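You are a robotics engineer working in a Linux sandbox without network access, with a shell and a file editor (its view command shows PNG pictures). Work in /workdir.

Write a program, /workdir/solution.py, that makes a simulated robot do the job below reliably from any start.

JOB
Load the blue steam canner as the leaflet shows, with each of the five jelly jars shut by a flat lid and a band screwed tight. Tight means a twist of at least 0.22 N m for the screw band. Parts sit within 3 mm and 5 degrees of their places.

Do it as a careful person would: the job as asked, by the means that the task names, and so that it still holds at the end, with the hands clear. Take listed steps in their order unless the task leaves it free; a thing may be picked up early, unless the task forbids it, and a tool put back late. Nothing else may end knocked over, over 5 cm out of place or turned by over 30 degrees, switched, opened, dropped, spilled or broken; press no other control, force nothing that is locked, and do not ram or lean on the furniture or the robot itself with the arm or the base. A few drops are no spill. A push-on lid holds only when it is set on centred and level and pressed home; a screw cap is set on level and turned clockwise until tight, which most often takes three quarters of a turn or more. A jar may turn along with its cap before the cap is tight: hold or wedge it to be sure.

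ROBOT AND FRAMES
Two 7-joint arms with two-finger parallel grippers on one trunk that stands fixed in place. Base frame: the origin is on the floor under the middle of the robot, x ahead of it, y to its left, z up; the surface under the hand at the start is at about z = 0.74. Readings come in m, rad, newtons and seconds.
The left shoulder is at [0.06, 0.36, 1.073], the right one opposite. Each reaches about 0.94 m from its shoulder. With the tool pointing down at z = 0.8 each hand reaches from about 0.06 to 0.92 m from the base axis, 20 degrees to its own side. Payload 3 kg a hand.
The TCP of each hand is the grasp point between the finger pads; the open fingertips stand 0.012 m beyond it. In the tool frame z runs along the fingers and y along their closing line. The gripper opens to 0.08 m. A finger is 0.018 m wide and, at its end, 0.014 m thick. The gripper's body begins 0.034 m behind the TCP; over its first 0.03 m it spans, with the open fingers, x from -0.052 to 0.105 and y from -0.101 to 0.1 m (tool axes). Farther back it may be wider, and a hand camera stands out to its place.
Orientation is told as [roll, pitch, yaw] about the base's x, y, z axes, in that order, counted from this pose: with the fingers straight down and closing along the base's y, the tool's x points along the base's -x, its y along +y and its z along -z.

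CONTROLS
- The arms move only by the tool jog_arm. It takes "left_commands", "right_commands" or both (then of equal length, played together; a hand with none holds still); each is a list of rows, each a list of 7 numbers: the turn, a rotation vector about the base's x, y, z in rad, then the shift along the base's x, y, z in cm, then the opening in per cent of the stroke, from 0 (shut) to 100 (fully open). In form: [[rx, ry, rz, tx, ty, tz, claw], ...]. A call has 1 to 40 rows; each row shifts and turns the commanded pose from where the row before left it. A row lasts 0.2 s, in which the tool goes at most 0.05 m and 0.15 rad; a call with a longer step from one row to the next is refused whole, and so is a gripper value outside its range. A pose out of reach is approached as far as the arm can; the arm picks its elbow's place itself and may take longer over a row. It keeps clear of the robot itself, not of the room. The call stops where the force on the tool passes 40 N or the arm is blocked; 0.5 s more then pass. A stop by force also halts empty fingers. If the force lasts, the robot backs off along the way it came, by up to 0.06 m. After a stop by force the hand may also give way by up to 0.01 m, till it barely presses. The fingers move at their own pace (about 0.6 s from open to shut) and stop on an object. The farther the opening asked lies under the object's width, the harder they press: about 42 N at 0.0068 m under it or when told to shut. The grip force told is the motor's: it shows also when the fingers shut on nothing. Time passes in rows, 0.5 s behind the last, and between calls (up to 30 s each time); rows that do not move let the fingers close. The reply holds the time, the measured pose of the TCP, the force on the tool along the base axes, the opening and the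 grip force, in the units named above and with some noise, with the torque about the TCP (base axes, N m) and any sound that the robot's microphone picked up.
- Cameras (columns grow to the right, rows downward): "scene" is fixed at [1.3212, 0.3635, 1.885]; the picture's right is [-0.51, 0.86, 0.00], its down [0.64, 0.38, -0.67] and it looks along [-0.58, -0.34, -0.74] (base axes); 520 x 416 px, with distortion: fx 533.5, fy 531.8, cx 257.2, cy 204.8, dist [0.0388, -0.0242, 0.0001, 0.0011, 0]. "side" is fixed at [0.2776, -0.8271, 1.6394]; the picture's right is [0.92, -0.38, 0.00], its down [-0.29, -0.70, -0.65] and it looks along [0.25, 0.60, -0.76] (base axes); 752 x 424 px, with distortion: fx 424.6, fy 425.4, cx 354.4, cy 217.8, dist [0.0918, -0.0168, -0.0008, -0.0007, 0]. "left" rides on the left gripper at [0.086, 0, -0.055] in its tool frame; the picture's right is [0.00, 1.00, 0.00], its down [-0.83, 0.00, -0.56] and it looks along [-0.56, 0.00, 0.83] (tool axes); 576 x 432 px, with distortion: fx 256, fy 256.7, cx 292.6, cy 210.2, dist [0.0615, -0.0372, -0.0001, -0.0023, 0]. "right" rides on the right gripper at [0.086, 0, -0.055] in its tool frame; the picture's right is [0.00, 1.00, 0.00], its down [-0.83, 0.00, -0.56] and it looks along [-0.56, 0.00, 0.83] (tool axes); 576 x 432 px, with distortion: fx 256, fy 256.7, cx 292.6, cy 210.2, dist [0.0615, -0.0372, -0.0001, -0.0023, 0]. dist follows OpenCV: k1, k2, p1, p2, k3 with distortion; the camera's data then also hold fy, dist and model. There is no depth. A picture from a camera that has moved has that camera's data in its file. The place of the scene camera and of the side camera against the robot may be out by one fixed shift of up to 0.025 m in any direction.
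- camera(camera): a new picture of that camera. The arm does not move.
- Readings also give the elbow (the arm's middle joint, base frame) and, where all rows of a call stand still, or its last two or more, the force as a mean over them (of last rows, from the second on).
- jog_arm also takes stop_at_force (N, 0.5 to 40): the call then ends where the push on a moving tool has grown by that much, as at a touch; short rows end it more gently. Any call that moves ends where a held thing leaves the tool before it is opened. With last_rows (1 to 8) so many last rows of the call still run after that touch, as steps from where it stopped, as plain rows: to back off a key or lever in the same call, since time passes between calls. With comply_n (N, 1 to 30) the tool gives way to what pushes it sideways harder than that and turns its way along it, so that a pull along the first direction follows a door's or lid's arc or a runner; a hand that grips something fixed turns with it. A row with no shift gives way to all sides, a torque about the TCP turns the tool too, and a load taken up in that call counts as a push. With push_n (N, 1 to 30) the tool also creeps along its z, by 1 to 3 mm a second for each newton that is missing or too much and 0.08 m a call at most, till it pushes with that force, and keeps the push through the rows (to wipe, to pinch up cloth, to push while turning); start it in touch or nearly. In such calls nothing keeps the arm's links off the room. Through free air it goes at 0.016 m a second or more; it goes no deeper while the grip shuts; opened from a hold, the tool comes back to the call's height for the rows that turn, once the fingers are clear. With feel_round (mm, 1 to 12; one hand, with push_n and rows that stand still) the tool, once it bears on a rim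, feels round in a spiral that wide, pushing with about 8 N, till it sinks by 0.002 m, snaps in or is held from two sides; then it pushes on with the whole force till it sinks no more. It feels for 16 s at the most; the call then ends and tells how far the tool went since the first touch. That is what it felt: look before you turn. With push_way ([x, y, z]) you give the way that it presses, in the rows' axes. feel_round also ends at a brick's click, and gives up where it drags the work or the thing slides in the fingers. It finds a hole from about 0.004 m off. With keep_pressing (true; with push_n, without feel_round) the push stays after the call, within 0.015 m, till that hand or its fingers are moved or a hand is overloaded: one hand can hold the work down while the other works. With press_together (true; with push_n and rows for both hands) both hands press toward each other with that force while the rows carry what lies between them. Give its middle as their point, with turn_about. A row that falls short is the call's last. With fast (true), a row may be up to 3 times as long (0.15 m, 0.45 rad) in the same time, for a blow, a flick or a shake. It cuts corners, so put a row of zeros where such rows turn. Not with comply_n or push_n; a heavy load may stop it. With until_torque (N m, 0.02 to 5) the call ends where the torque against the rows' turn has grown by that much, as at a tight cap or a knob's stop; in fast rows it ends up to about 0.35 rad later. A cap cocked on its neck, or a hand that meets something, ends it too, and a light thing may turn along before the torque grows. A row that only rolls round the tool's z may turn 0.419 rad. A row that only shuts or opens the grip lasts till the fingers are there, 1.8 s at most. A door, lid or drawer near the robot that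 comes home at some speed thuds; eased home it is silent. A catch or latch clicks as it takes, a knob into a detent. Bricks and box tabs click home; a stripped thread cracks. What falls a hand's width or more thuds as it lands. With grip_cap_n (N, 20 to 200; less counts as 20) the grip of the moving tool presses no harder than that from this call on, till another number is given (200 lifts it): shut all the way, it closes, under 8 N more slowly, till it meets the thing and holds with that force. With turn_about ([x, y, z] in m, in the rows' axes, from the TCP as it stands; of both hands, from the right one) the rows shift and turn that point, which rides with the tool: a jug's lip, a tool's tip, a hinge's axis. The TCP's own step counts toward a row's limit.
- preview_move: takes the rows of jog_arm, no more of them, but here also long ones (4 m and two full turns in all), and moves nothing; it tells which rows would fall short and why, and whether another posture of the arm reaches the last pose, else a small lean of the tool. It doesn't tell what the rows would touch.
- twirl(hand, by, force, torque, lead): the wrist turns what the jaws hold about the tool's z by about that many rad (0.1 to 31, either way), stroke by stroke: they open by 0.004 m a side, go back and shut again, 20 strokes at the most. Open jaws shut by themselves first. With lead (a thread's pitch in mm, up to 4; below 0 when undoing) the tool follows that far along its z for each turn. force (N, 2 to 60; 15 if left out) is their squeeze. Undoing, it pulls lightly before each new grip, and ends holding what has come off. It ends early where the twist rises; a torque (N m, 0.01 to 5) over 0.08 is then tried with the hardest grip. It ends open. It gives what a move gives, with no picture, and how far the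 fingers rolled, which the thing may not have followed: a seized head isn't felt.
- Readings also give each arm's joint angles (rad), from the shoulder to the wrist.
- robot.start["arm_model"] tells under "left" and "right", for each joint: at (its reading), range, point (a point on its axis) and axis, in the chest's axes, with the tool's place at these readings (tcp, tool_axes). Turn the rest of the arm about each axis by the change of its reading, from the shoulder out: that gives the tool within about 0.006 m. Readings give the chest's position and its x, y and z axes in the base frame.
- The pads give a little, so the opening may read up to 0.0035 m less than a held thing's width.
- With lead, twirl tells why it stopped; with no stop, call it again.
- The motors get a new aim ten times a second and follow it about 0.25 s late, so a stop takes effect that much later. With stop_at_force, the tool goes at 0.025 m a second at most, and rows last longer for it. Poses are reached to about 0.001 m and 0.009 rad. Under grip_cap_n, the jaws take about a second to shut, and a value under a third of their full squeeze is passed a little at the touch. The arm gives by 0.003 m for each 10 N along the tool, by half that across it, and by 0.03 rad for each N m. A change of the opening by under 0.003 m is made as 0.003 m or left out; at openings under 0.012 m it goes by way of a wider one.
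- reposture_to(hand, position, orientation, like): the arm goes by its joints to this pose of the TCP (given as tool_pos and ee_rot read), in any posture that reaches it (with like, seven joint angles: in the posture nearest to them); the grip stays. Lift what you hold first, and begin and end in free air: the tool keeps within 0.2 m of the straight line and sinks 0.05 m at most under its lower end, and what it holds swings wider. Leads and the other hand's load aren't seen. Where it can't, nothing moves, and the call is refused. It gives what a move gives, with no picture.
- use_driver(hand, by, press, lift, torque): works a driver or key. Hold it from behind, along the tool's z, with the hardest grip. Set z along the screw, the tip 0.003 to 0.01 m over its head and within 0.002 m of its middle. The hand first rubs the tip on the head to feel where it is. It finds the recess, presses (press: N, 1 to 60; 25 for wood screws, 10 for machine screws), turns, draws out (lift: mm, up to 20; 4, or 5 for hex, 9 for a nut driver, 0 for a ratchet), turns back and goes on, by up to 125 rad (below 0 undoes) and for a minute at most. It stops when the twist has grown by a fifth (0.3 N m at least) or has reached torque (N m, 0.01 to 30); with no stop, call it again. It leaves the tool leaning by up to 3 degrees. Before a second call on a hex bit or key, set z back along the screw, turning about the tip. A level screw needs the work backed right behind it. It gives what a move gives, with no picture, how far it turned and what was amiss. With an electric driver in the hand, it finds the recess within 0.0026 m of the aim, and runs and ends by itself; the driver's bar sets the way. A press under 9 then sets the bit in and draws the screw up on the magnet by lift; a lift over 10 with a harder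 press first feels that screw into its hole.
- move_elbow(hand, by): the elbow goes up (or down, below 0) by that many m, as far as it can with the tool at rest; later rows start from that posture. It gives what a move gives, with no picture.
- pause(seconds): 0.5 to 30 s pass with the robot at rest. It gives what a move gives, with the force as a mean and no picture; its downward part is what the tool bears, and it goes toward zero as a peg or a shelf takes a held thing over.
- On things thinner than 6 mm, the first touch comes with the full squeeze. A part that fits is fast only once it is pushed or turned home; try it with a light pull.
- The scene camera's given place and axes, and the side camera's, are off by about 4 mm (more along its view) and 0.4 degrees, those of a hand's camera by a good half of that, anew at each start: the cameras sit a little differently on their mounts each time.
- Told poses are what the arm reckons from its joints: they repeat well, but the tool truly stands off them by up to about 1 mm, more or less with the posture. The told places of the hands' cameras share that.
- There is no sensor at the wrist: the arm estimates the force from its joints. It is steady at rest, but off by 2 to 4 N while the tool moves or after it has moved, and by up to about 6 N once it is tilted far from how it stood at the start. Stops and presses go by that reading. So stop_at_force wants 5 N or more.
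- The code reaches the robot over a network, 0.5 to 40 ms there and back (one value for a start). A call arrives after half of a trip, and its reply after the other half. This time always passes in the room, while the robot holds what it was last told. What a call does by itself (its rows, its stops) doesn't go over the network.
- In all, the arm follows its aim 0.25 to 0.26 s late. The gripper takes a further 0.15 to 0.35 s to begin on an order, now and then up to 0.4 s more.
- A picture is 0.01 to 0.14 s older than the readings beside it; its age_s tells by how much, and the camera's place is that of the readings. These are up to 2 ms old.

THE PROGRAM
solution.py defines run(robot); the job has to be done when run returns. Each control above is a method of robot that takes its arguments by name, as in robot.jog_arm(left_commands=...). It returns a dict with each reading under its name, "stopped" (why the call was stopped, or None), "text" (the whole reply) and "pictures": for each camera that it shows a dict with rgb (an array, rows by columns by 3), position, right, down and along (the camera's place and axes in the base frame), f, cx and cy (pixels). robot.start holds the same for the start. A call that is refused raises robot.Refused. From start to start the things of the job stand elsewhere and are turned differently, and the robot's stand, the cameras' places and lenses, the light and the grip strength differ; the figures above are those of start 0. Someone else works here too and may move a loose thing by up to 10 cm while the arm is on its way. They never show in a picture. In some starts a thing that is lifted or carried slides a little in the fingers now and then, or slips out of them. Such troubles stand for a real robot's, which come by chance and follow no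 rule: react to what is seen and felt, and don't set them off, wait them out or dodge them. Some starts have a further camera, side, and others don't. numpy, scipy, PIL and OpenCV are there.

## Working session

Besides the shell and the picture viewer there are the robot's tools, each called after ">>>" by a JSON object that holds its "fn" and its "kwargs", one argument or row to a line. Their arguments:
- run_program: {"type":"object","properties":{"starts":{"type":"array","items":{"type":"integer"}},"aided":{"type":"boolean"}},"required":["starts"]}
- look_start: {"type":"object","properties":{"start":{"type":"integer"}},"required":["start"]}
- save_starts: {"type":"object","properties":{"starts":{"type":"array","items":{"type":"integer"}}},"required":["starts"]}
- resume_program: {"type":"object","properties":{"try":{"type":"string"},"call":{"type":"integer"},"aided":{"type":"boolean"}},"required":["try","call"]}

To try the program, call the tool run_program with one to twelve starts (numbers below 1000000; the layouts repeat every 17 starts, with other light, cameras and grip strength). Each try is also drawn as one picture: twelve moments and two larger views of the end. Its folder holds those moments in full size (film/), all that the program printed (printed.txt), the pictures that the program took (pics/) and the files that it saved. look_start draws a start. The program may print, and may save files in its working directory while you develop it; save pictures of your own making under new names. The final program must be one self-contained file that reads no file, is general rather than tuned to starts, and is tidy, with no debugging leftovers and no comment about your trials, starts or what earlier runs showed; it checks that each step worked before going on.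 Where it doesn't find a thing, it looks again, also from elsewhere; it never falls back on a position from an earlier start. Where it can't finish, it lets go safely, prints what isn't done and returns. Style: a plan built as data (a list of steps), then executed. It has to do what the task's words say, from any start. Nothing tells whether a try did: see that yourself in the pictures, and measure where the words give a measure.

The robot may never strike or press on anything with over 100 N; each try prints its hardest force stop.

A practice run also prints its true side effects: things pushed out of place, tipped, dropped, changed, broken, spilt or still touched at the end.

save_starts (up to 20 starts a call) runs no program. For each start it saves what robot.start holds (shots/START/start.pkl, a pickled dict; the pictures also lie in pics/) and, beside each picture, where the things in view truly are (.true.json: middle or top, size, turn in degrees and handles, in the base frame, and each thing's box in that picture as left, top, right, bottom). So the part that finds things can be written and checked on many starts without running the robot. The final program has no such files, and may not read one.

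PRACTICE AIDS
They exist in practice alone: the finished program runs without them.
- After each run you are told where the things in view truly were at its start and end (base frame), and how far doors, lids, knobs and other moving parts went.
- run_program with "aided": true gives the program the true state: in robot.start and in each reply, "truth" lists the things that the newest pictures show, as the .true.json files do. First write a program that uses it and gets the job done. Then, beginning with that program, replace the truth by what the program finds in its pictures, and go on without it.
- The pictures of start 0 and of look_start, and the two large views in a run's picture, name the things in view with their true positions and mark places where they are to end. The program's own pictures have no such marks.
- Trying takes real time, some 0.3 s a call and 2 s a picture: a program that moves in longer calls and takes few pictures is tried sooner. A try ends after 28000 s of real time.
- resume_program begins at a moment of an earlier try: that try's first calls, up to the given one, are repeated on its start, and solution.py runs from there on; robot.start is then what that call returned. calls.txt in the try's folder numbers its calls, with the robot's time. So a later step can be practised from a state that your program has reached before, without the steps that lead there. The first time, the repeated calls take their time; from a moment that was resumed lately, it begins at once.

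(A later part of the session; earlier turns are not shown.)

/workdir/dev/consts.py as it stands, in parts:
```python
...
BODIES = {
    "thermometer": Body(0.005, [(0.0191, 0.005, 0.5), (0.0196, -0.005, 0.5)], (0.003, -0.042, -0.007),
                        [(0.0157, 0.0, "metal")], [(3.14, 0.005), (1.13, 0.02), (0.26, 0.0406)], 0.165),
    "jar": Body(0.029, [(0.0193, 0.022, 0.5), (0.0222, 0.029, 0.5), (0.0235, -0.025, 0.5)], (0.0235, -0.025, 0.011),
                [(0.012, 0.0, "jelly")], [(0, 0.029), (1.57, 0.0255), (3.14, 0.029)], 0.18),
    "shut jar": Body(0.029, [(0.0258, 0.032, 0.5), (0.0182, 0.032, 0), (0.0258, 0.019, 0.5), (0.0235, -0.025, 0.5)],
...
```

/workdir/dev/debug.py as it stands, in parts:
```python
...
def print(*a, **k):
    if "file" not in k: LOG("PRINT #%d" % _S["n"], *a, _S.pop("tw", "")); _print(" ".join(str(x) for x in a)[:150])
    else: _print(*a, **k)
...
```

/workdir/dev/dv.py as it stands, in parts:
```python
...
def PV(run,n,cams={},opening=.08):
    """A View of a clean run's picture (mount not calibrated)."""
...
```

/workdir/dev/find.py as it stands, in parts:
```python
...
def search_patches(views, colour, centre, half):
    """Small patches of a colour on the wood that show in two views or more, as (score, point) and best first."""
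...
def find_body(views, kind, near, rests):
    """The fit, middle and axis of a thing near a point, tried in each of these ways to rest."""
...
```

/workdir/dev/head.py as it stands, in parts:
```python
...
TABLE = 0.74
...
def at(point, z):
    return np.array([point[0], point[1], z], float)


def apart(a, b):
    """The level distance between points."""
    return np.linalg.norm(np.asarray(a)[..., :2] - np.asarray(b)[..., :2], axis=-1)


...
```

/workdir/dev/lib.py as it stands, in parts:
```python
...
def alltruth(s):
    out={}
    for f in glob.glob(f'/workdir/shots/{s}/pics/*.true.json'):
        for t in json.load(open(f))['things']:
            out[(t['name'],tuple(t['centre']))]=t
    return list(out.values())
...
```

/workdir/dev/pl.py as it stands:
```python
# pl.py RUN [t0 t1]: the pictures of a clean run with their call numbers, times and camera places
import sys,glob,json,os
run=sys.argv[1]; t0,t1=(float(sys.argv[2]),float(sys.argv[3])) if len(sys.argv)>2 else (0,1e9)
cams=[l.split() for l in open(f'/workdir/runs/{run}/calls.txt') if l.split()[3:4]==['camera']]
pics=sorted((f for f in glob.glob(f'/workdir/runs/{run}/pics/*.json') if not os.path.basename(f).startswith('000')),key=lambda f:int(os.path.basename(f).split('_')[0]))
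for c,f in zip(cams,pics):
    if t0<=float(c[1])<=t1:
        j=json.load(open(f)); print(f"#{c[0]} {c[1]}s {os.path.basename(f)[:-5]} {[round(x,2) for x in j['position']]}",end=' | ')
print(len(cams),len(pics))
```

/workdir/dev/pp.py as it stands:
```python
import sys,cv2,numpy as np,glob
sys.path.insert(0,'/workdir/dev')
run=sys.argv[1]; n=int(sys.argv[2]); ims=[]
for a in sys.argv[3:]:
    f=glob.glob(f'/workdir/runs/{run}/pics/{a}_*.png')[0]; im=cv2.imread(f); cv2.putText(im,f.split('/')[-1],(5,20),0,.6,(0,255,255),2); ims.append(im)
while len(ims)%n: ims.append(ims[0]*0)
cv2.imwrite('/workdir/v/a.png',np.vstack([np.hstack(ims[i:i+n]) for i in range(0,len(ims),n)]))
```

```bash
cd /workdir; cat runs/069_start506/printed.txt; echo ---; cat runs/069_start505/printed.txt; echo ---; cat runs/069_start503/printed.txt; echo ---; cat runs/069_start502/printed.txt; tail -3 runs/069_start506/calls.txt; ls runs/069_start506/pics | wc -l
```

```text
thermometer into the dome: the right hand has no room or reach there
thermometer into the dome: the hand met something on its way to the thermometer
thermometer into the dome: the thermometer isn't in view
thermometer into the dome: the thermometer isn't in view
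thermometer into the dome: the thermometer isn't in view
thermometer into the dome: the thermometer isn't in view
thermometer into the dome: the thermometer isn't in view
thermometer into the dome: the thermometer isn't in view
thermometer into the dome: the thermometer isn't in view
thermometer into the dome: the right hand has no room or reach there
thermometer into the dome: the thermometer isn't in view
thermometer into the dome: the right hand has no room or reach there
Not done: thermometer into the dome.
---
rack into the pan: the rack isn't where it was
rack into the pan: the right hand has no room or reach there
rack into the pan: the right hand has no room or reach there
rack into the pan: the right hand has no room or reach there
rack into the pan: the right hand has no room or reach there
rack into the pan: the right hand has no room or reach there
rack into the pan: the right hand has no room or reach there
rack into the pan: the right hand has no room or reach there
rack into the pan: the right hand has no room or reach there
rack into the pan: the right hand has no room or reach there
rack into the pan: the right hand has no room or reach there
rack into the pan: the right hand has no room or reach there
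Not done: rack into the pan, check the left camera, jar 1 into the rack, jar 2 into the rack, jar 3 into the rack, jar 4 into the rack, jar 5 into the rack, lid 1 on its jar, lid 2 on its jar, lid 3 on its jar, lid 4 on its jar, lid 5 on its jar, band 1 on its jar, band 1 screwed down, band 1 tight, band 2 on its jar, band 2 screwed down, band 2 tight, band 3 on its jar, band 3 screwed down, band 3 tight, band 4 on its jar, band 4 screwed down, band 4 tight, band 5 on its jar, band 5 screwed down, band 5 tight, rack in the pan's middle, dome on the pan, thermometer into the dome.
---
lid 4 on its jar: the right arm was stopped in row 7 (right hand): the held thing left the tool; the commanded pose is now the measured one
lid 4 on its jar: the lid isn't properly between the fingers
lid 4 on its jar: the lid isn't properly between the fingers
lid 4 on its jar: the lid isn't properly between the fingers
lid 4 on its jar: the lid is moving
lid 5 on its jar: the right hand has no room or reach there
lid 5 on its jar: the lid isn't properly between the fingers
lid 5 on its jar: the right hand has no room or reach there
lid 5 on its jar: the right hand has no room or reach there
lid 5 on its jar: the right hand has no room or reach there
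lid 5 on its jar: the right hand has no room or reach there
lid 5 on its jar: the right hand has no room or reach there
lid 5 on its jar: the right hand has no room or reach there
lid 5 on its jar: the lid isn't where it was
lid 5 on its jar: the right hand has no room or reach there
band 3 tight: the right arm was stopped in row 5 (right hand): the held thing left the tool; the commanded pose is now the measured one
band 4 on its jar: the band isn't where it was
The canner is loaded.
---
band 2 tight: the right arm was stopped in row 3 (right hand): the held thing left the tool; the commanded pose is now the measured one
The canner is loaded.
1749 3632.0 s jog_arm
1750 3633.1 s jog_arm
1751 3637.2 s jog_arm
1050
```

View /workdir/runs/069_start506/film.png

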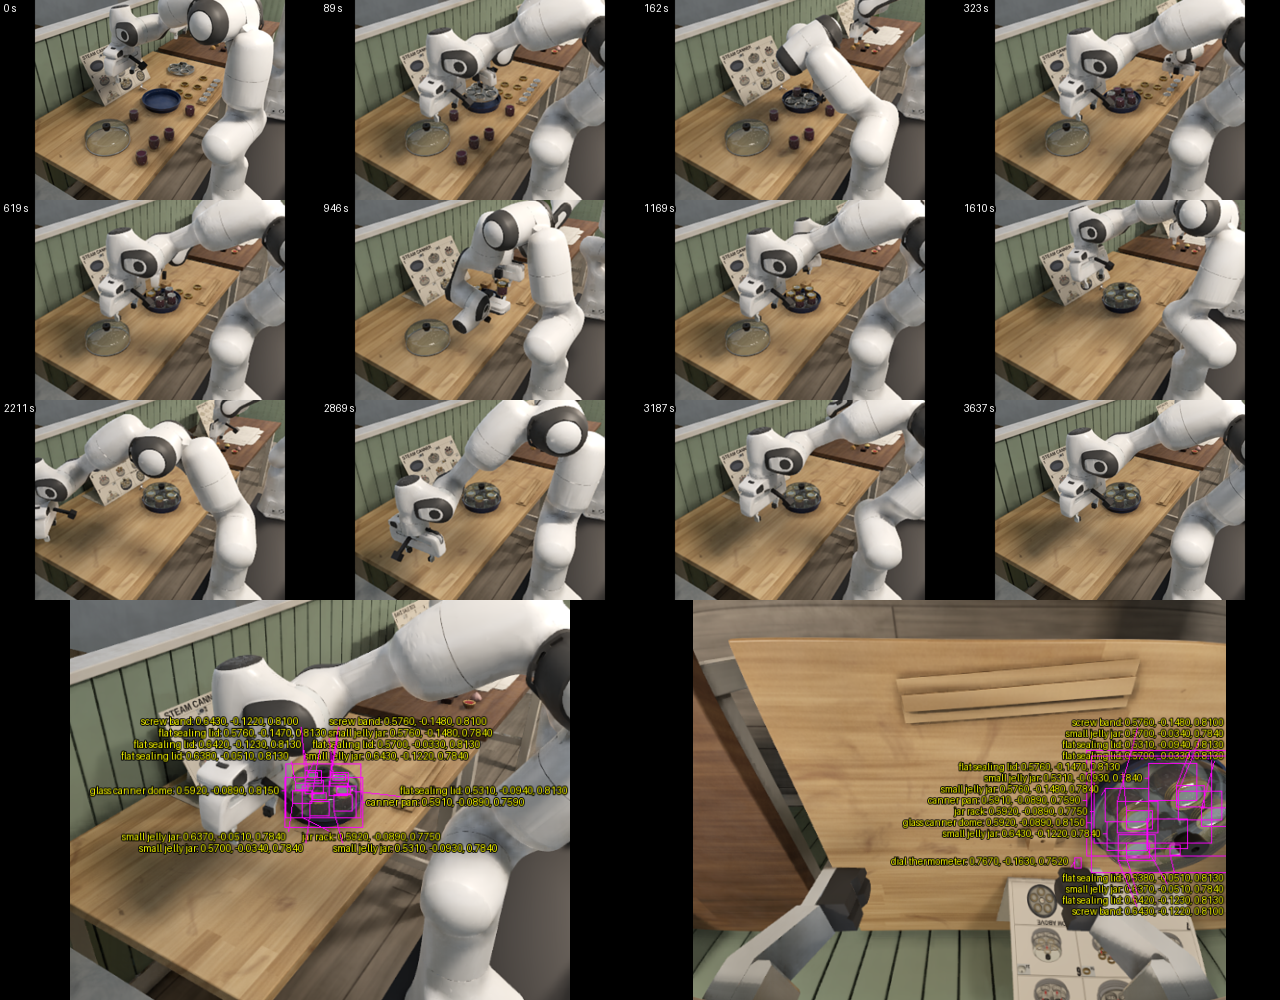

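```bash
cd /workdir; python3 dev/pl.py 069_start506 1330 2300 | fold -w 220
```

```text
#794 1333.7s 852_right [0.76, -0.79, 0.99] | #796 1338.7s 854_right [0.69, -0.73, 0.99] | #798 1343.6s 856_right [0.71, -0.64, 0.99] | #800 1352.8s 858_right [0.75, -0.76, 0.99] | #802 1356.8s 860_right [0.67, -0.8, 0.99
] | #804 1360.7s 862_right [0.6, -0.74, 0.99] | #806 1364.7s 864_right [0.63, -0.65, 0.99] | #809 1375.9s 868_right [0.84, -0.06, 0.99] | #811 1380.6s 870_right [0.81, -0.15, 0.99] | #813 1385.4s 872_right [0.72, -0.17, 
0.99] | #815 1391.8s 874_right [0.72, -0.01, 0.99] | #819 1404.8s 878_left [0.72, 0.45, 0.99] | #821 1409.2s 880_left [0.63, 0.48, 0.99] | #823 1413.5s 882_left [0.63, 0.58, 0.99] | #825 1417.9s 884_left [0.71, 0.62, 0.9
9] | #829 1437.5s 888_right [0.8, -0.12, 0.99] | #831 1441.8s 890_right [0.78, -0.2, 0.99] | #833 1446.2s 892_right [0.68, -0.21, 0.99] | #839 1457.3s 899_left [0.45, 0.32, 1.13] | #842 1462.6s 902_right [0.45, -0.24, 1.
13] | #844 1465.2s 904_right [0.32, -0.15, 1.13] | #846 1468.3s 906_right [0.49, -0.38, 1.12] | #849 1474.4s 909_left [0.32, 0.05, 1.13] | #851 1477.6s 911_left [0.49, 0.28, 1.12] | #853 1482.0s 913_left [0.51, -0.07, 0.
99] | #855 1485.8s 915_left [0.58, -0.0, 0.99] | #857 1489.5s 917_left [0.67, -0.06, 0.99] | #859 1495.9s 919_left [0.45, 0.32, 1.13] | #862 1501.2s 922_right [0.45, -0.24, 1.13] | #864 1503.7s 924_right [0.32, -0.15, 1.
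13] | #866 1506.9s 926_right [0.49, -0.38, 1.12] | #869 1513.0s 929_left [0.32, 0.05, 1.13] | #871 1516.1s 931_left [0.49, 0.28, 1.12] | #874 1527.3s 935_right [0.86, -0.14, 0.99] | #876 1532.1s 937_right [0.83, -0.23, 0
.99] | #878 1536.8s 939_right [0.74, -0.24, 0.99] | #880 1541.6s 941_right [0.7, -0.15, 0.99] | #891 1571.0s 952_left [0.45, 0.24, 1.13] | #894 1576.3s 955_right [0.45, -0.32, 1.13] | #896 1578.9s 957_right [0.32, -0.23,
 1.13] | #898 1582.0s 959_right [0.49, -0.46, 1.12] | #901 1588.5s 962_left [0.32, -0.03, 1.13] | #903 1591.7s 964_left [0.49, 0.2, 1.12] | #905 1595.7s 966_left [0.51, -0.07, 0.99] | #907 1599.5s 968_left [0.58, -0.0, 0
.99] | #909 1603.2s 970_left [0.67, -0.06, 0.99] | #911 1609.6s 973_left [0.45, 0.24, 1.13] | #915 1616.9s 977_right [0.45, -0.32, 1.13] | #917 1619.4s 979_right [0.32, -0.23, 1.13] | #919 1622.6s 981_right [0.49, -0.46,
 1.12] | #922 1629.0s 984_left [0.32, -0.03, 1.13] | #924 1632.2s 986_left [0.49, 0.2, 1.12] | #927 1643.7s 989_right [0.83, -0.04, 0.99] | #929 1648.5s 991_right [0.81, -0.13, 0.99] | #931 1653.3s 993_right [0.72, -0.15
, 0.99] | #933 1659.6s 995_right [0.71, 0.01, 0.99] | #936 1671.0s 998_right [0.8, -0.11, 0.99] | #938 1675.3s 1000_right [0.78, -0.2, 0.99] | #940 1679.7s 1002_right [0.68, -0.21, 0.99] | #942 1687.2s 1004_right [0.79, 
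0.02, 0.99] | #944 1691.6s 1006_right [0.78, -0.07, 0.99] | #946 1699.1s 1009_right [0.67, 0.06, 0.99] | #949 1709.7s 1012_right [0.78, -0.22, 0.99] | #951 1713.7s 1014_right [0.74, -0.3, 0.99] | #953 1717.6s 1016_right 
[0.65, -0.3, 0.99] | #955 1721.6s 1018_right [0.61, -0.22, 0.99] | #957 1729.4s 1020_right [0.79, -0.77, 0.99] | #959 1733.8s 1022_right [0.71, -0.8, 0.99] | #961 1738.2s 1024_right [0.64, -0.74, 0.99] | #963 1742.5s 102
6_right [0.66, -0.65, 0.99] | #965 1752.4s 1028_right [0.84, -0.75, 0.99] | #967 1757.3s 1030_right [0.76, -0.79, 0.99] | #969 1762.1s 1032_right [0.69, -0.73, 0.99] | #971 1767.0s 1034_right [0.71, -0.64, 0.99] | #978 1
787.5s 1041_left [0.45, 0.28, 1.13] | #981 1792.5s 1045_right [0.45, -0.28, 1.13] | #983 1795.1s 1047_right [0.32, -0.19, 1.13] | #985 1798.3s 1049_right [0.49, -0.42, 1.12] | #988 1804.5s 1052_left [0.32, 0.01, 1.13] | 
#990 1807.7s 1054_left [0.49, 0.24, 1.12] | #992 1812.0s 1056_left [0.51, -0.07, 0.99] | #994 1815.8s 1058_left [0.58, -0.0, 0.99] | #996 1819.5s 1060_left [0.67, -0.06, 0.99] | #998 1825.9s 1062_left [0.45, 0.28, 1.13] 
| #1001 1831.0s 1065_right [0.45, -0.28, 1.13] | #1003 1833.6s 1067_right [0.32, -0.19, 1.13] | #1005 1836.7s 1069_right [0.49, -0.42, 1.12] | #1008 1843.0s 1072_left [0.32, 0.01, 1.13] | #1010 1846.2s 1074_left [0.49, 0
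.24, 1.12] | #1014 1858.0s 1078_right [0.85, -0.75, 0.99] | #1016 1862.8s 1080_right [0.76, -0.79, 0.99] | #1018 1867.7s 1082_right [0.69, -0.73, 0.99] | #1020 1872.5s 1084_right [0.71, -0.64, 0.99] | #1022 1882.0s 1086_
right [0.75, -0.76, 0.99] | #1024 1885.9s 1089_right [0.67, -0.8, 0.99] | #1026 1889.9s 1091_right [0.6, -0.74, 0.99] | #1028 1893.9s 1093_right [0.63, -0.65, 0.99] | #1031 1905.1s 1096_right [0.84, -0.06, 0.99] | #1033 
1909.8s 1098_right [0.81, -0.15, 0.99] | #1035 1914.6s 1100_right [0.72, -0.16, 0.99] | #1037 1920.9s 1102_right [0.72, -0.01, 0.99] | #1040 1933.1s 1105_right [0.78, 0.06, 0.99] | #1042 1937.4s 1107_right [0.78, -0.03, 
0.99] | #1044 1945.0s 1109_right [0.66, 0.09, 0.99] | #1048 1958.1s 1113_left [0.72, 0.45, 0.99] | #1050 1962.5s 1115_left [0.63, 0.48, 0.99] | #1052 1966.8s 1117_left [0.63, 0.58, 0.99] | #1054 1971.2s 1119_left [0.71, 
0.62, 0.99] | #1058 1986.8s 1124_right [0.77, -0.18, 0.99] | #1060 1990.8s 1126_right [0.74, -0.27, 0.99] | #1062 1994.7s 1128_right [0.64, -0.27, 0.99] | #1068 2005.8s 1134_left [0.45, 0.32, 1.13] | #1071 2011.1s 1137_r
ight [0.45, -0.24, 1.13] | #1073 2013.6s 1139_right [0.32, -0.15, 1.13] | #1075 2016.8s 1141_right [0.49, -0.38, 1.12] | #1078 2022.8s 1144_left [0.32, 0.05, 1.13] | #1080 2026.0s 1146_left [0.49, 0.28, 1.12] | #1082 203
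0.2s 1148_left [0.51, -0.07, 0.99] | #1084 2034.0s 1150_left [0.58, -0.0, 0.99] | #1086 2037.8s 1152_left [0.67, -0.06, 0.99] | #1088 2044.1s 1154_left [0.45, 0.32, 1.13] | #1091 2049.4s 1157_right [0.45, -0.24, 1.13] | 
#1093 2052.0s 1159_right [0.32, -0.15, 1.13] | #1095 2055.1s 1161_right [0.49, -0.38, 1.12] | #1098 2061.2s 1164_left [0.32, 0.05, 1.13] | #1100 2064.4s 1166_left [0.49, 0.28, 1.12] | #1103 2074.4s 1169_right [0.85, -0.7
4, 0.99] | #1105 2079.3s 1171_right [0.77, -0.78, 0.99] | #1107 2084.1s 1173_right [0.69, -0.73, 0.99] | #1109 2089.0s 1175_right [0.71, -0.63, 0.99] | #1111 2098.8s 1178_right [0.82, -0.76, 0.99] | #1113 2103.6s 1180_ri
ght [0.74, -0.8, 0.99] | #1115 2108.3s 1182_right [0.67, -0.74, 0.99] | #1117 2113.1s 1184_right [0.69, -0.65, 0.99] | #1121 2128.6s 1188_left [0.65, 0.46, 0.99] | #1123 2132.2s 1190_left [0.57, 0.49, 0.99] | #1125 2135.
8s 1192_left [0.56, 0.58, 0.99] | #1127 2139.3s 1194_left [0.64, 0.63, 0.99] | #1131 2155.4s 1198_right [0.8, 0.0, 0.99] | #1133 2159.8s 1200_right [0.78, -0.09, 0.99] | #1135 2167.3s 1202_right [0.67, 0.04, 0.99] | #113
8 2178.3s 1205_right [0.84, -0.07, 0.99] | #1140 2183.1s 1207_right [0.81, -0.16, 0.99] | #1142 2187.8s 1209_right [0.72, -0.18, 0.99] | #1144 2194.2s 1211_right [0.72, -0.02, 0.99] | #1148 2206.8s 1215_left [0.72, 0.46,
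 0.99] | #1150 2210.8s 1218_left [0.63, 0.49, 0.99] | #1152 2214.8s 1220_left [0.62, 0.58, 0.99] | #1154 2218.7s 1222_left [0.7, 0.63, 0.99] | #1161 2233.1s 1229_left [0.45, 0.24, 1.13] | #1164 2238.3s 1232_right [0.45, 
-0.32, 1.13] | #1166 2240.9s 1234_right [0.32, -0.23, 1.13] | #1168 2244.1s 1236_right [0.49, -0.46, 1.12] | #1171 2250.6s 1239_left [0.32, -0.03, 1.13] | #1173 2253.7s 1241_left [0.49, 0.2, 1.12] | #1175 2257.9s 1243_le
ft [0.51, -0.07, 0.99] | #1177 2261.6s 1245_left [0.58, -0.0, 0.99] | #1179 2265.4s 1247_left [0.67, -0.06, 0.99] | #1181 2271.8s 1249_left [0.45, 0.24, 1.13] | #1184 2277.1s 1252_right [0.45, -0.32, 1.13] | #1186 2279.6
s 1254_right [0.32, -0.23, 1.13] | #1188 2282.8s 1256_right [0.49, -0.46, 1.12] | #1191 2289.3s 1259_left [0.32, -0.03, 1.13] | #1193 2292.4s 1261_left [0.49, 0.2, 1.12] | 521 521
```

```bash
cd /workdir; python3 dev/pp.py 069_start506 3 888 890 892 935 937 939 941 906 904
```

```text
(no output)
```

View /workdir/v/a.png

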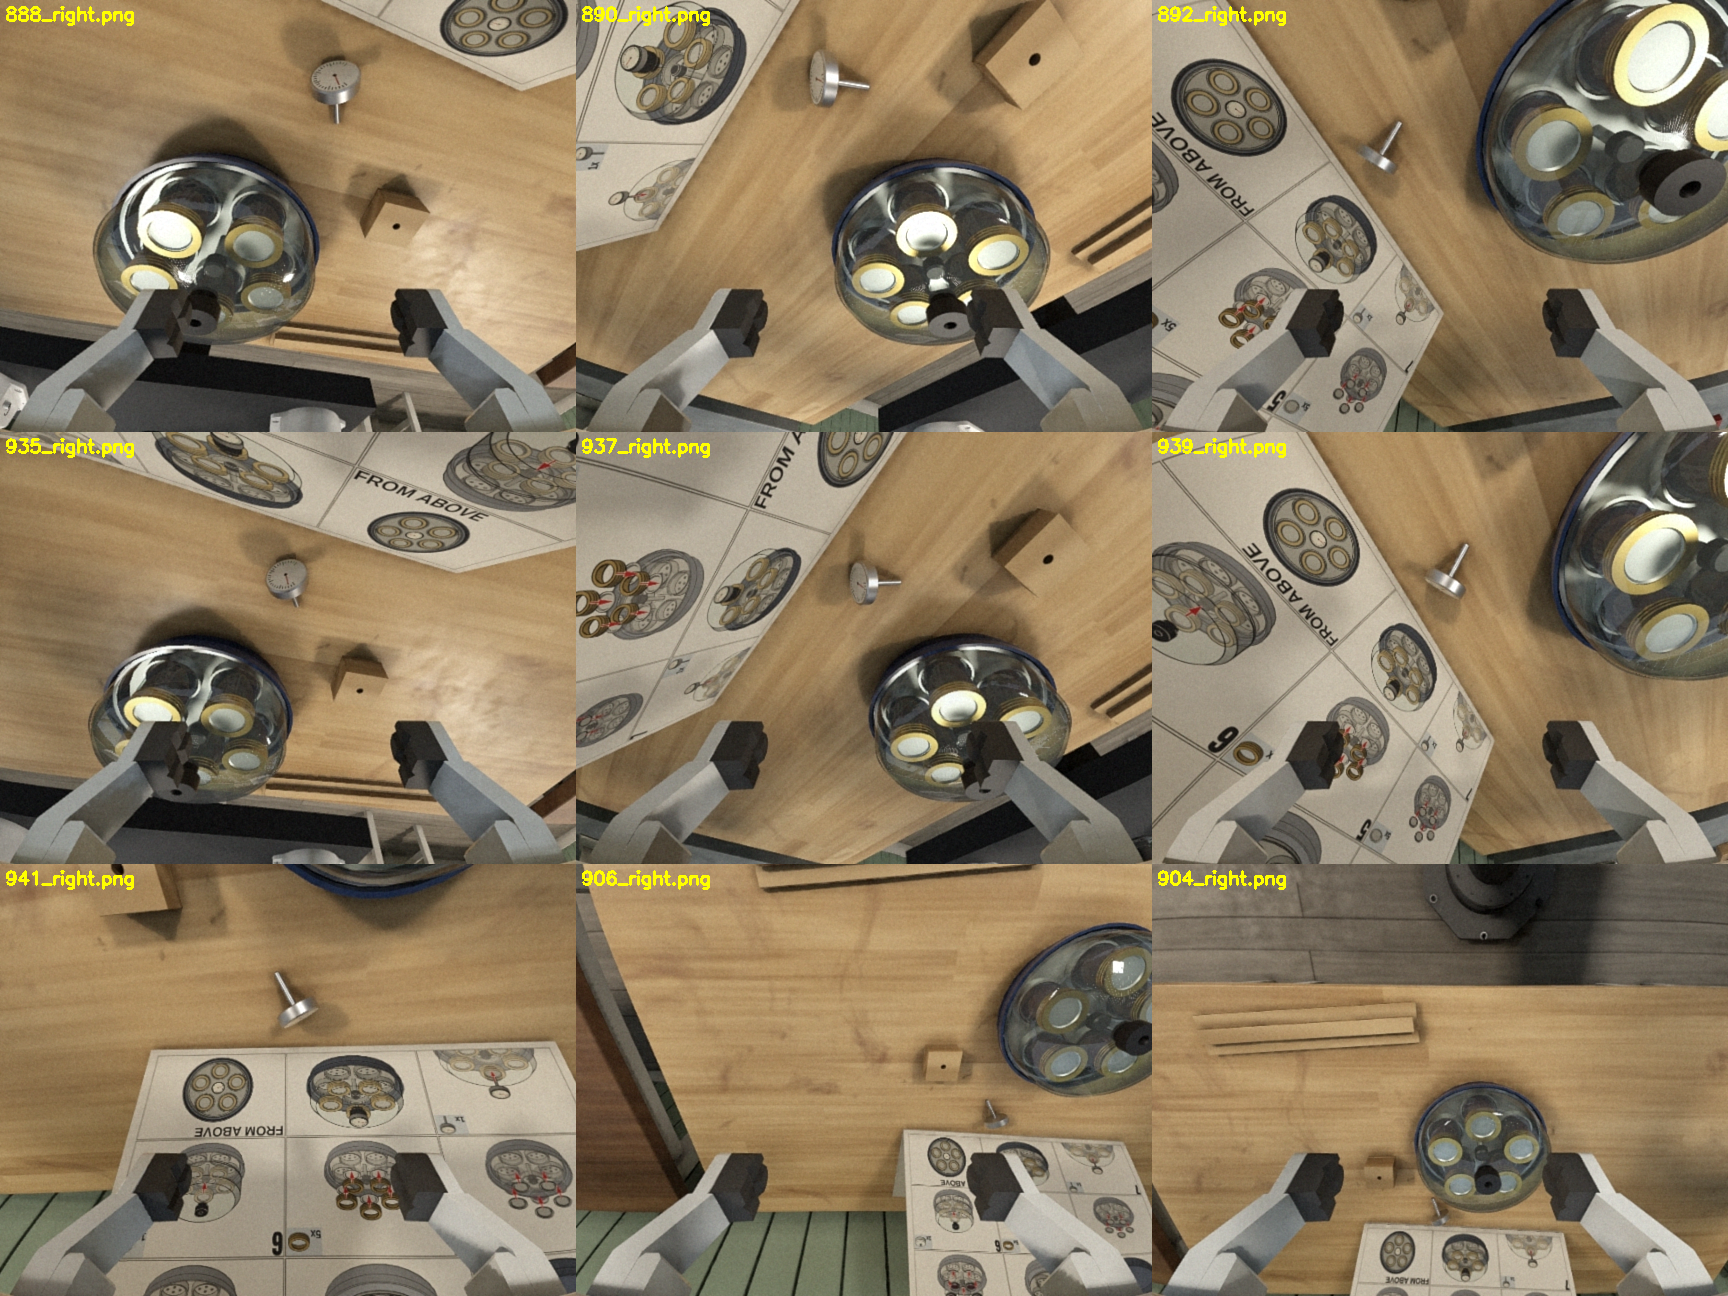

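```bash
cd /workdir; ls shots | tr '\n' ' '; sed -n 1,40p dev/lib.py
```

```text
0 1 10 1000 11 12 13 14 15 16 17 19 2 23 3 36 4 47 5 6 7 8 9 import pickle, json, glob, numpy as np, cv2
def load(s):
    return pickle.load(open(f'/workdir/shots/{s}/start.pkl','rb'))
def truth(s):
    return json.load(open(f'/workdir/shots/{s}/pics/000_scene.true.json'))['things']
def alltruth(s):
    out={}
    for f in glob.glob(f'/workdir/shots/{s}/pics/*.true.json'):
        for t in json.load(open(f))['things']:
            out[(t['name'],tuple(t['centre']))]=t
    return list(out.values())
def save(name,rgb,k=1):
    if k!=1: rgb=cv2.resize(rgb,None,fx=k,fy=k,interpolation=cv2.INTER_CUBIC)
    cv2.imwrite(f'/workdir/v/{name}.png',rgb[...,::-1] if rgb.ndim==3 else rgb)
def pk(run,pat):
    return [pickle.load(open(f,'rb')) for f in sorted(glob.glob(f'/workdir/runs/{run}*/{pat}'))]
def grid(ims,n):
    ims=list(ims)
    while len(ims)%n: ims.append(ims[0]*0)
    return np.vstack([np.hstack(ims[i:i+n]) for i in range(0,len(ims),n)])
def KD(p):
    return np.array([[p['f'],0,p['cx']],[0,p.get('fy',p['f']),p['cy']],[0,0,1.]]),np.array(p.get('dist',np.zeros(5)),float)
def RC(p):
    R=np.array([p['right'],p['down'],p['along']],float); u,_,v=np.linalg.svd(R); return u@v
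def proj(p,P):
    P=np.asarray(P,float); c=(P-p['position'])@RC(p).T
    x=c[...,0]/c[...,2]; y=c[...,1]/c[...,2]; K,(k1,k2,p1,p2,k3)=KD(p); r2=x*x+y*y
    f=1+k1*r2+k2*r2*r2+k3*r2**3
    return np.stack([K[0,0]*(x*f+2*p1*x*y+p2*(r2+2*x*x))+K[0,2],K[1,1]*(y*f+p1*(r2+2*y*y)+2*p2*x*y)+K[1,2]],-1)
def ray(p,uv):
    K,D=KD(p); uv=np.asarray(uv,float)
    n=cv2.undistortPointsIter(uv.reshape(-1,1,2),K,D,None,None,(3,30,1e-9)).reshape(-1,2)
    d=np.c_[n,np.ones(len(n))]@RC(p); return (d/np.linalg.norm(d,axis=1)[:,None]).reshape(uv.shape[:-1]+(3,))
def back(p,uv,z):
    d=ray(p,uv); return p['position']+d*((z-p['position'][2])/d[...,2])[...,None]
def ortho(p,c,z,half,res):
    n=int(2*half/res); g=(np.arange(n)-(n-1)/2)*res
    X,Y=np.meshgrid(c[0]+g,c[1]+g,indexing='ij')
    uv=proj(p,np.stack([X,Y,np.full_like(X,z)],-1)).astype(np.float32)
    return cv2.remap(p['rgb'],uv[...,0],uv[...,1],cv2.INTER_CUBIC)
```

```bash
cd /workdir; sed -n 870,893p runs/069_start506/calls.txt; python3 dev/pl.py 069_start506 1270 1333 | fold -w 220; cat > dev/t47.py <<'E'
from dv import *
run='069_start506'; pan=np.array([.591,-.089,.74])
for ns in ((919,922,924,926,929,931),(973,977,979,981,984,986),(1062,1065,1067,1069,1072,1074),(1154,1157,1159,1161,1164,1166)):
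    vs=[PV(run,n) for n in ns]
    print([(round(float(s),2),f[:2].round(3).tolist()) for s,f in search_patches(vs,'metal',pan,(.26,.66)) if apart(f,pan)>.11 and f[0]>.36][:12])
for ns,near in (((888,890,892),(.735,-.13)),((935,937,939,941),(.778,-.16))):
    vs=[PV(run,n) for n in ns]; print([v.tcp.round(3) for v in vs])
    near=at(vs[0].tcp,TABLE)
    print(find_body(vs,'thermometer',near,BODIES['thermometer'].rests))
    print([(round(float(s),2),f[:2].round(3).tolist()) for s,f in search_patches(vs,'metal',near,.1)])
E
cd dev; python3 t47.py
```

```text
870 1516.1 s jog_arm
871 1516.1 s camera
872 1520.0 s jog_arm
873 1527.3 s jog_arm
874 1527.3 s camera
875 1532.1 s jog_arm
876 1532.1 s camera
877 1536.8 s jog_arm
878 1536.8 s camera
879 1541.6 s jog_arm
880 1541.6 s camera
881 1552.2 s jog_arm
882 1552.9 s jog_arm
883 1554.0 s jog_arm
884 1555.1 s jog_arm
885 1556.6 s jog_arm
886 1557.7 s jog_arm
887 1558.8 s jog_arm
888 1559.9 s jog_arm
889 1568.3 s jog_arm
890 1571.0 s jog_arm
891 1571.0 s camera
892 1573.8 s jog_arm
893 1576.3 s jog_arm
#758 1270.5s 815_left [0.57, 0.38, 0.95] | #760 1271.7s 817_left [0.58, 0.38, 0.91] | #768 1283.9s 825_left [0.58, -0.01, 0.98] | #775 1293.9s 832_left [0.58, -0.01, 0.96] | #777 1298.5s 834_left [0.45, 0.28, 1.13] | #78
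0 1303.6s 838_right [0.45, -0.28, 1.13] | #782 1306.1s 840_right [0.32, -0.19, 1.13] | #784 1309.3s 842_right [0.49, -0.42, 1.12] | #787 1315.6s 845_left [0.32, 0.01, 1.13] | #789 1318.8s 847_left [0.49, 0.24, 1.12] | #7
92 1328.9s 850_right [0.84, -0.75, 0.99] | 521 521
[(0.66, [0.779, -0.169]), (0.62, [0.851, 0.095]), (0.49, [0.851, -0.721]), (0.48, [0.797, -0.721]), (0.45, [0.819, -0.305]), (0.35, [0.629, 0.539]), (0.34, [0.717, -0.037]), (0.32, [0.699, -0.719]), (0.3, [0.831, -0.085]), (0.3, [0.829, -0.021]), (0.29, [0.699, 0.541]), (0.26, [0.443, 0.539])]
[(0.69, [0.851, 0.081]), (0.65, [0.779, -0.167]), (0.47, [0.819, -0.305]), (0.42, [0.751, -0.067]), (0.39, [0.719, -0.139]), (0.39, [0.715, -0.019]), (0.38, [0.695, -0.239]), (0.33, [0.819, -0.239]), (0.32, [0.807, 0.535]), (0.32, [0.499, 0.537]), (0.32, [0.589, -0.719]), (0.32, [0.727, -0.721])]
[(0.71, [0.851, 0.091]), (0.67, [0.779, -0.167]), (0.46, [0.819, -0.307]), (0.38, [0.765, -0.719]), (0.38, [0.675, -0.717]), (0.36, [0.715, -0.155]), (0.36, [0.757, -0.093]), (0.35, [0.711, 0.021]), (0.34, [0.699, 0.535]), (0.32, [0.685, -0.203]), (0.31, [0.613, -0.721]), (0.28, [0.609, 0.539])]
[(0.65, [0.779, -0.169]), (0.63, [0.851, 0.087]), (0.47, [0.817, -0.719]), (0.46, [0.819, -0.305]), (0.44, [0.755, -0.717]), (0.37, [0.629, 0.539]), (0.34, [0.717, -0.037]), (0.31, [0.699, 0.541]), (0.31, [0.831, -0.083]), (0.3, [0.831, -0.021]), (0.26, [0.439, 0.539]), (0.24, [0.535, 0.539])]
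[array([ 0.72 , -0.138,  0.935]), array([ 0.72 , -0.136,  0.935]), array([ 0.721, -0.138,  0.936])]
(np.float64(0.03717095239420889), array([ 0.68264996, -0.10074237,  0.78209297]), array([-0.06033903,  0.07592169,  0.99528644]))
[(0.91, [0.78, -0.156]), (0.42, [0.62, -0.17]), (0.26, [0.82, -0.238])]
[array([ 0.78 , -0.161,  0.936]), array([ 0.779, -0.16 ,  0.936]), array([ 0.78 , -0.16 ,  0.936]), array([ 0.781, -0.161,  0.936])]
(np.float64(0.22761734007809656), array([ 0.78145583, -0.15562522,  0.76147345]), array([0.79600841, 0.4076906 , 0.44739131]))
[(0.91, [0.776, -0.157]), (0.67, [0.68, -0.093]), (0.35, [0.84, -0.061]), (0.32, [0.824, -0.261])]
```

```bash
cd /workdir; cat > dev/t48.py <<'E'
import lib,numpy as np
for s in range(17):
    T=lib.alltruth(s); g=lambda n:[t for t in T if n in t['name']]
    d=lambda t,sy:np.hypot(t['centre'][0]-.06,t['centre'][1]-sy*.36)
    pan=np.array(g('pan')[0]['centre'][:2]); th=g('thermo')
    print(s,'pan',pan,'rack %.3f'%d(g('rack')[0],-1),'dome %.3f'%d(g('dome')[0],1),'jars %.3f'%max(d(t,1) for t in g('jelly')),'bands %.3f'%max(d(t,-1) for t in g('band')),'lids %.3f'%max(d(t,-1) for t in g('sealing')),'| th',[((np.array(t['centre'][:2])-pan).round(3).tolist(),t['centre'][2],t['tilt'],t['yaw']) for t in th])
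print(sorted({t['name'] for t in T}))
E
cd dev; python3 t48.py; cd ..; ls -d runs/*start404 runs/*start421; cat runs/*start404/printed.txt runs/*start421/printed.txt; python3 dev/pl.py $(basename runs/*start404) 1150 2000 | fold -w 220 | tail -8
```

```text
0 pan [ 0.609 -0.138] rack 0.607 dome 0.617 jars 0.584 bands 0.442 lids 0.368 | th [([0.053, -0.19], 0.763, 15, 0.0)]
1 pan [ 0.727 -0.069] rack 0.780 dome 0.709 jars 0.738 bands 0.554 lids 0.472 | th [([-0.127, 0.001], 0.763, 180, 175.0)]
2 pan [ 0.76 -0.04] rack 0.760 dome 0.868 jars 0.719 bands 0.593 lids 0.539 | th [([-0.112, -0.14], 0.752, 65, 59.0)]
3 pan [ 0.708 -0.039] rack 0.692 dome 0.699 jars 0.695 bands 0.564 lids 0.497 | th [([0.127, -0.2], 0.752, 65, 141.0)]
4 pan [0.66 0.01] rack 0.632 dome 0.676 jars 0.578 bands 0.513 lids 0.441 | th [([-0.206, 0.011], 0.752, 65, 163.0)]
5 pan [ 0.76 -0.04] rack 0.721 dome 0.767 jars 0.752 bands 0.612 lids 0.544 | th [([0.138, -0.213], 0.763, 180, 107.0)]
6 pan [ 0.81 -0.09] rack 0.801 dome 0.818 jars 0.825 bands 0.646 lids 0.569 | th [([0.11, -0.216], 0.768, 163, 61.0)]
7 pan [0.658 0.021] rack 0.649 dome 0.778 jars 0.563 bands 0.537 lids 0.477 | th [([0.121, -0.284], 0.763, 180, 82.0)]
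8 pan [ 0.71 -0.09] rack 0.701 dome 0.750 jars 0.721 bands 0.551 lids 0.470 | th [([0.138, -0.193], 0.763, 180, 148.0)]
9 pan [0.748 0.064] rack 0.693 dome 0.793 jars 0.609 bands 0.608 lids 0.539 | th [([0.045, -0.282], 0.763, 180, 178.0)]
10 pan [ 0.613 -0.033] rack 0.667 dome 0.589 jars 0.613 bands 0.468 lids 0.400 | th [([0.114, -0.308], 0.763, 180, 88.0)]
11 pan [0.68  0.057] rack 0.659 dome 0.735 jars 0.633 bands 0.609 lids 0.491 | th [([0.074, -0.101], 0.763, 180, -47.0)]
12 pan [ 0.76 -0.14] rack 0.836 dome 0.767 jars 0.830 bands 0.585 lids 0.507 | th [([-0.018, -0.255], 0.763, 180, 43.0)]
13 pan [ 0.591 -0.089] rack 0.660 dome 0.576 jars 0.621 bands 0.517 lids 0.374 | th [([0.176, -0.074], 0.752, 65, 3.0)]
14 pan [ 0.752 -0.041] rack 0.719 dome 0.848 jars 0.596 bands 0.550 lids 0.476 | th [([0.139, -0.268], 0.763, 180, 133.0)]
15 pan [0.694 0.02 ] rack 0.707 dome 0.812 jars 0.575 bands 0.582 lids 0.509 | th [([-0.134, -0.064], 0.763, 180, 154.0)]
16 pan [ 0.583 -0.022] rack 0.600 dome 0.657 jars 0.614 bands 0.471 lids 0.411 | th [([0.156, -0.276], 0.763, 180, -176.0)]
['canner pan', 'dial thermometer', 'flat sealing lid', 'glass canner dome', 'jar rack', 'screw band', 'small jelly jar']
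runs/062_start404
runs/063_start421
thermometer into the dome: the thermometer lay too closely hemmed in and is moved
The canner is loaded.
jar 3 into the rack: the left arm was stopped in row 4 (left hand): the held thing left the tool; the commanded pose is now the measured one
jar 3 into the rack: the jar isn't where it was
band 2 on its jar: the band isn't where it was
thermometer into the dome: the thermometer lay too closely hemmed in and is moved
The canner is loaded.
 0.95] | #747 1271.4s 805_left [0.58, 0.38, 0.91] | #755 1283.9s 813_left [0.58, -0.0, 0.98] | #763 1294.9s 821_left [0.58, -0.0, 0.96] | #765 1299.5s 823_left [0.45, 0.28, 1.13] | #768 1304.7s 826_right [0.45, -0.28, 1.
13] | #770 1307.3s 828_right [0.32, -0.19, 1.13] | #772 1310.5s 830_right [0.49, -0.42, 1.12] | #775 1316.8s 834_left [0.32, 0.01, 1.13] | #777 1320.0s 836_left [0.49, 0.24, 1.12] | #780 1331.7s 839_right [0.86, -0.14, 0
.99] | #782 1336.5s 841_right [0.83, -0.23, 0.99] | #784 1341.3s 843_right [0.74, -0.23, 0.99] | #786 1346.1s 845_right [0.69, -0.15, 0.99] | #801 1389.1s 861_left [0.45, 0.32, 1.13] | #804 1394.5s 864_right [0.45, -0.24
, 1.13] | #806 1397.1s 866_right [0.32, -0.15, 1.13] | #808 1400.3s 868_right [0.49, -0.38, 1.12] | #811 1406.4s 871_left [0.32, 0.05, 1.13] | #813 1409.6s 873_left [0.49, 0.28, 1.12] | #815 1414.2s 875_left [0.51, -0.05
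, 0.99] | #817 1419.0s 877_left [0.66, -0.04, 0.99] | #819 1424.8s 879_left [0.44, 0.32, 1.13] | #823 1432.2s 883_right [0.45, -0.24, 1.13] | #825 1434.8s 885_right [0.32, -0.15, 1.13] | #827 1438.0s 887_right [0.49, -0.
38, 1.12] | #830 1444.2s 890_left [0.32, 0.05, 1.13] | #832 1447.4s 892_left [0.49, 0.28, 1.12] | #835 1458.9s 895_right [0.47, 0.13, 0.99] | #837 1462.5s 898_right [0.5, 0.04, 0.99] | #839 1466.1s 900_right [0.42, -0.02
, 0.99] | #841 1469.8s 902_right [0.34, 0.02, 0.99] | #853 1507.2s 914_left [0.42, 0.14, 0.95] | #854 1507.3s 915_right [0.42, -0.08, 0.93] | #856 1510.7s 917_left [0.33, 0.12, 1.03] | #865 1536.0s 926_right [0.56, -0.19
, 0.97] | #873 1547.2s 935_right [0.56, -0.19, 0.91] | 143 143
```

```bash
cd /workdir; python3 dev/pl.py 069_start503 380 1500 | tr '|' '\n' | awk '$NF+0<1.1' | tr '\n' '|' | fold -w 220
```

```text
 #259 436.1s 297_right [0.63, -0.05, 0.95] | #261 439.9s 299_right [0.54, -0.1, 0.95] | #263 443.8s 301_right [0.47, -0.02, 0.95] | #265 448.1s 303_right [0.67, -0.41, 0.95] | #267 450.2s 305_right [0.66, -0.4, 0.82] | #
269 455.8s 308_right [0.79, -0.4, 0.93] | #297 515.4s 338_right [0.63, -0.05, 0.95] | #299 519.3s 340_right [0.54, -0.1, 0.95] | #301 523.1s 342_right [0.47, -0.02, 0.95] | #303 527.6s 344_right [0.71, -0.43, 0.95] | #30
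5 529.3s 346_right [0.7, -0.43, 0.82] | #307 535.3s 348_right [0.67, -0.28, 0.93] | #335 594.8s 378_right [0.63, -0.05, 0.95] | #337 598.6s 380_right [0.54, -0.1, 0.95] | #339 602.5s 382_right [0.47, -0.02, 0.95] | #341 
606.4s 385_right [0.67, -0.41, 0.95] | #343 608.4s 387_right [0.66, -0.4, 0.82] | #345 614.1s 389_right [0.79, -0.4, 0.93] | #373 673.4s 419_right [0.63, -0.05, 0.95] | #375 677.2s 421_right [0.54, -0.1, 0.95] | #377 681
.1s 423_right [0.47, -0.02, 0.95] | #379 685.0s 425_right [0.66, -0.4, 0.95] | #381 687.0s 427_right [0.67, -0.41, 0.84] | #383 692.5s 429_right [0.66, -0.29, 0.93] | #385 700.7s 431_right [0.8, -0.34, 0.95] | #387 704.8
s 433_right [0.75, -0.42, 0.95] | #389 708.8s 435_right [0.66, -0.4, 0.95] | #391 712.8s 438_right [0.64, -0.31, 0.95] | #413 765.1s 461_right [0.63, -0.05, 0.95] | #415 769.0s 463_right [0.54, -0.1, 0.95] | #417 772.8s 
465_right [0.47, -0.02, 0.95] | #419 777.1s 467_right [0.39, -0.37, 0.95] | #421 778.8s 469_right [0.39, -0.37, 0.84] | #430 793.7s 479_right [0.64, -0.04, 0.92] | #438 802.2s 487_right [0.64, -0.04, 0.92] | #441 813.2s 
490_left [0.68, 0.25, 0.95] | #443 817.2s 492_left [0.6, 0.31, 0.95] | #445 821.2s 494_left [0.62, 0.4, 0.95] | #447 825.3s 496_left [0.72, 0.42, 0.95] | #469 876.6s 519_right [0.65, -0.13, 0.95] | #471 880.4s 522_right 
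[0.55, -0.16, 0.95] | #473 884.3s 524_right [0.49, -0.08, 0.95] | #475 887.4s 526_right [0.45, -0.22, 0.95] | #477 892.6s 528_right [0.6, -0.21, 0.96] | #479 899.3s 530_right [0.44, -0.14, 0.96] | #481 907.0s 532_right [
0.6, -0.15, 0.95] | #483 910.6s 534_right [0.58, -0.24, 0.95] | #485 914.2s 536_right [0.49, -0.26, 0.95] | #487 917.8s 538_right [0.44, -0.18, 0.95] | #501 952.9s 553_left [0.44, 0.12, 0.9] | #502 953.0s 554_right [0.36
, -0.06, 1.0] | #504 956.4s 556_left [0.36, 0.12, 0.99] | #537 1035.1s 591_right [0.65, -0.13, 0.95] | #539 1039.0s 593_right [0.55, -0.16, 0.95] | #541 1042.9s 595_right [0.49, -0.08, 0.95] | #543 1050.4s 597_right [0.8
8, -0.05, 0.95] | #545 1055.3s 599_right [0.85, -0.14, 0.95] | #547 1060.3s 601_right [0.76, -0.15, 0.95] | #549 1065.2s 603_right [0.71, -0.08, 0.95] | #571 1115.5s 626_right [0.65, -0.13, 0.95] | #573 1119.3s 628_right
 [0.55, -0.16, 0.95] | #575 1123.2s 630_right [0.49, -0.08, 0.95] | #579 1133.2s 634_left [0.69, 0.2, 0.95] | #581 1137.2s 636_left [0.62, 0.26, 0.95] | #583 1141.3s 639_left [0.65, 0.35, 0.95] | #585 1145.3s 641_left [0
.74, 0.35, 0.95] | #607 1196.7s 663_right [0.65, -0.13, 0.95] | #609 1200.6s 665_right [0.55, -0.16, 0.95] | #611 1204.4s 668_right [0.49, -0.08, 0.95] | #613 1212.0s 670_right [0.93, -0.25, 0.95] | #615 1217.4s 672_righ
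t [0.88, -0.34, 0.95] | #617 1222.8s 674_right [0.79, -0.33, 0.95] | #619 1228.2s 676_right [0.76, -0.24, 0.95] | #640 1276.0s 698_right [0.65, -0.13, 0.95] | #642 1279.9s 700_right [0.55, -0.16, 0.95] | #644 1283.8s 702
_right [0.49, -0.08, 0.95] | #648 1294.9s 706_left [0.72, 0.31, 0.95] | #650 1299.1s 708_left [0.64, 0.36, 0.95] | #652 1303.5s 710_left [0.66, 0.45, 0.95] | #654 1307.8s 712_left [0.75, 0.47, 0.95] | #676 1359.1s 735_ri
ght [0.65, -0.13, 0.95] | #678 1363.0s 737_right [0.55, -0.16, 0.95] | #680 1366.9s 739_right [0.49, -0.08, 0.95] | #682 1374.4s 741_right [0.89, -0.07, 0.95] | #684 1379.4s 743_right [0.86, -0.16, 0.95] | #686 1384.3s 7
45_right [0.77, -0.17, 0.95] | #688 1389.3s 747_right [0.72, -0.1, 0.95] | #709 1436.6s 769_right [0.65, -0.13, 0.95] | #711 1440.5s 771_right [0.56, -0.16, 0.95] | #713 1444.3s 773_right [0.49, -0.08, 0.95] | #717 1455.
7s 777_left [0.73, 0.53, 0.95] | #719 1459.7s 779_left [0.64, 0.55, 0.95] | #721 1463.7s 781_left [0.63, 0.64, 0.95] | #723 1467.8s 783_left [0.71, 0.69, 0.95] |
```

```bash
cd /workdir; python3 dev/pp.py 069_start503 3 303 305 308 526 536 591 597 634 670; python3 dev/pl.py 069_start503 1470 1800 | tr '|' '\n' | awk '$NF+0<1.1' | tr '\n' '|' | fold -w 220
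```

```text
 #745 1518.9s 806_right [0.65, -0.13, 0.95] | #747 1522.8s 808_right [0.55, -0.16, 0.95] | #749 1526.7s 810_right [0.49, -0.08, 0.95] | #751 1531.7s 812_right [0.32, -0.68, 0.95] | #753 1536.0s 814_right [0.41, -0.59, 0.
96] | #755 1542.7s 816_right [0.42, -0.76, 0.96] | #757 1545.7s 818_right [0.47, -0.73, 0.95] | #759 1549.3s 820_right [0.38, -0.75, 0.95] | #761 1553.0s 822_right [0.32, -0.68, 0.95] | #763 1556.6s 824_right [0.37, -0.6
, 0.95] | #785 1606.1s 847_right [0.65, -0.13, 0.95] | #787 1610.0s 849_right [0.55, -0.16, 0.95] | #789 1613.8s 851_right [0.49, -0.08, 0.95] | #793 1624.2s 855_left [0.78, 0.04, 0.95] | #795 1629.5s 857_left [0.73, 0.1
1, 0.95] | #797 1634.8s 859_left [0.77, 0.19, 0.95] | #799 1640.1s 861_left [0.86, 0.18, 0.95] | #821 1692.6s 884_right [0.65, -0.13, 0.95] | #823 1696.4s 886_right [0.55, -0.16, 0.95] | #825 1700.3s 888_right [0.49, -0.
08, 0.95] | #827 1703.8s 890_right [0.48, -0.23, 0.95] | #829 1705.5s 892_right [0.48, -0.23, 0.82] | #838 1720.2s 901_right [0.64, -0.14, 0.92] | #846 1728.9s 909_right [0.63, -0.15, 0.92] | #848 1732.7s 911_right [0.46
, -0.27, 0.95] | #850 1734.3s 913_right [0.46, -0.27, 0.83] | #858 1747.7s 922_right [0.75, 0.01, 0.93] | #864 1754.2s 928_right [0.75, 0.02, 0.93] | #870 1760.7s 934_right [0.75, 0.02, 0.93] |
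```

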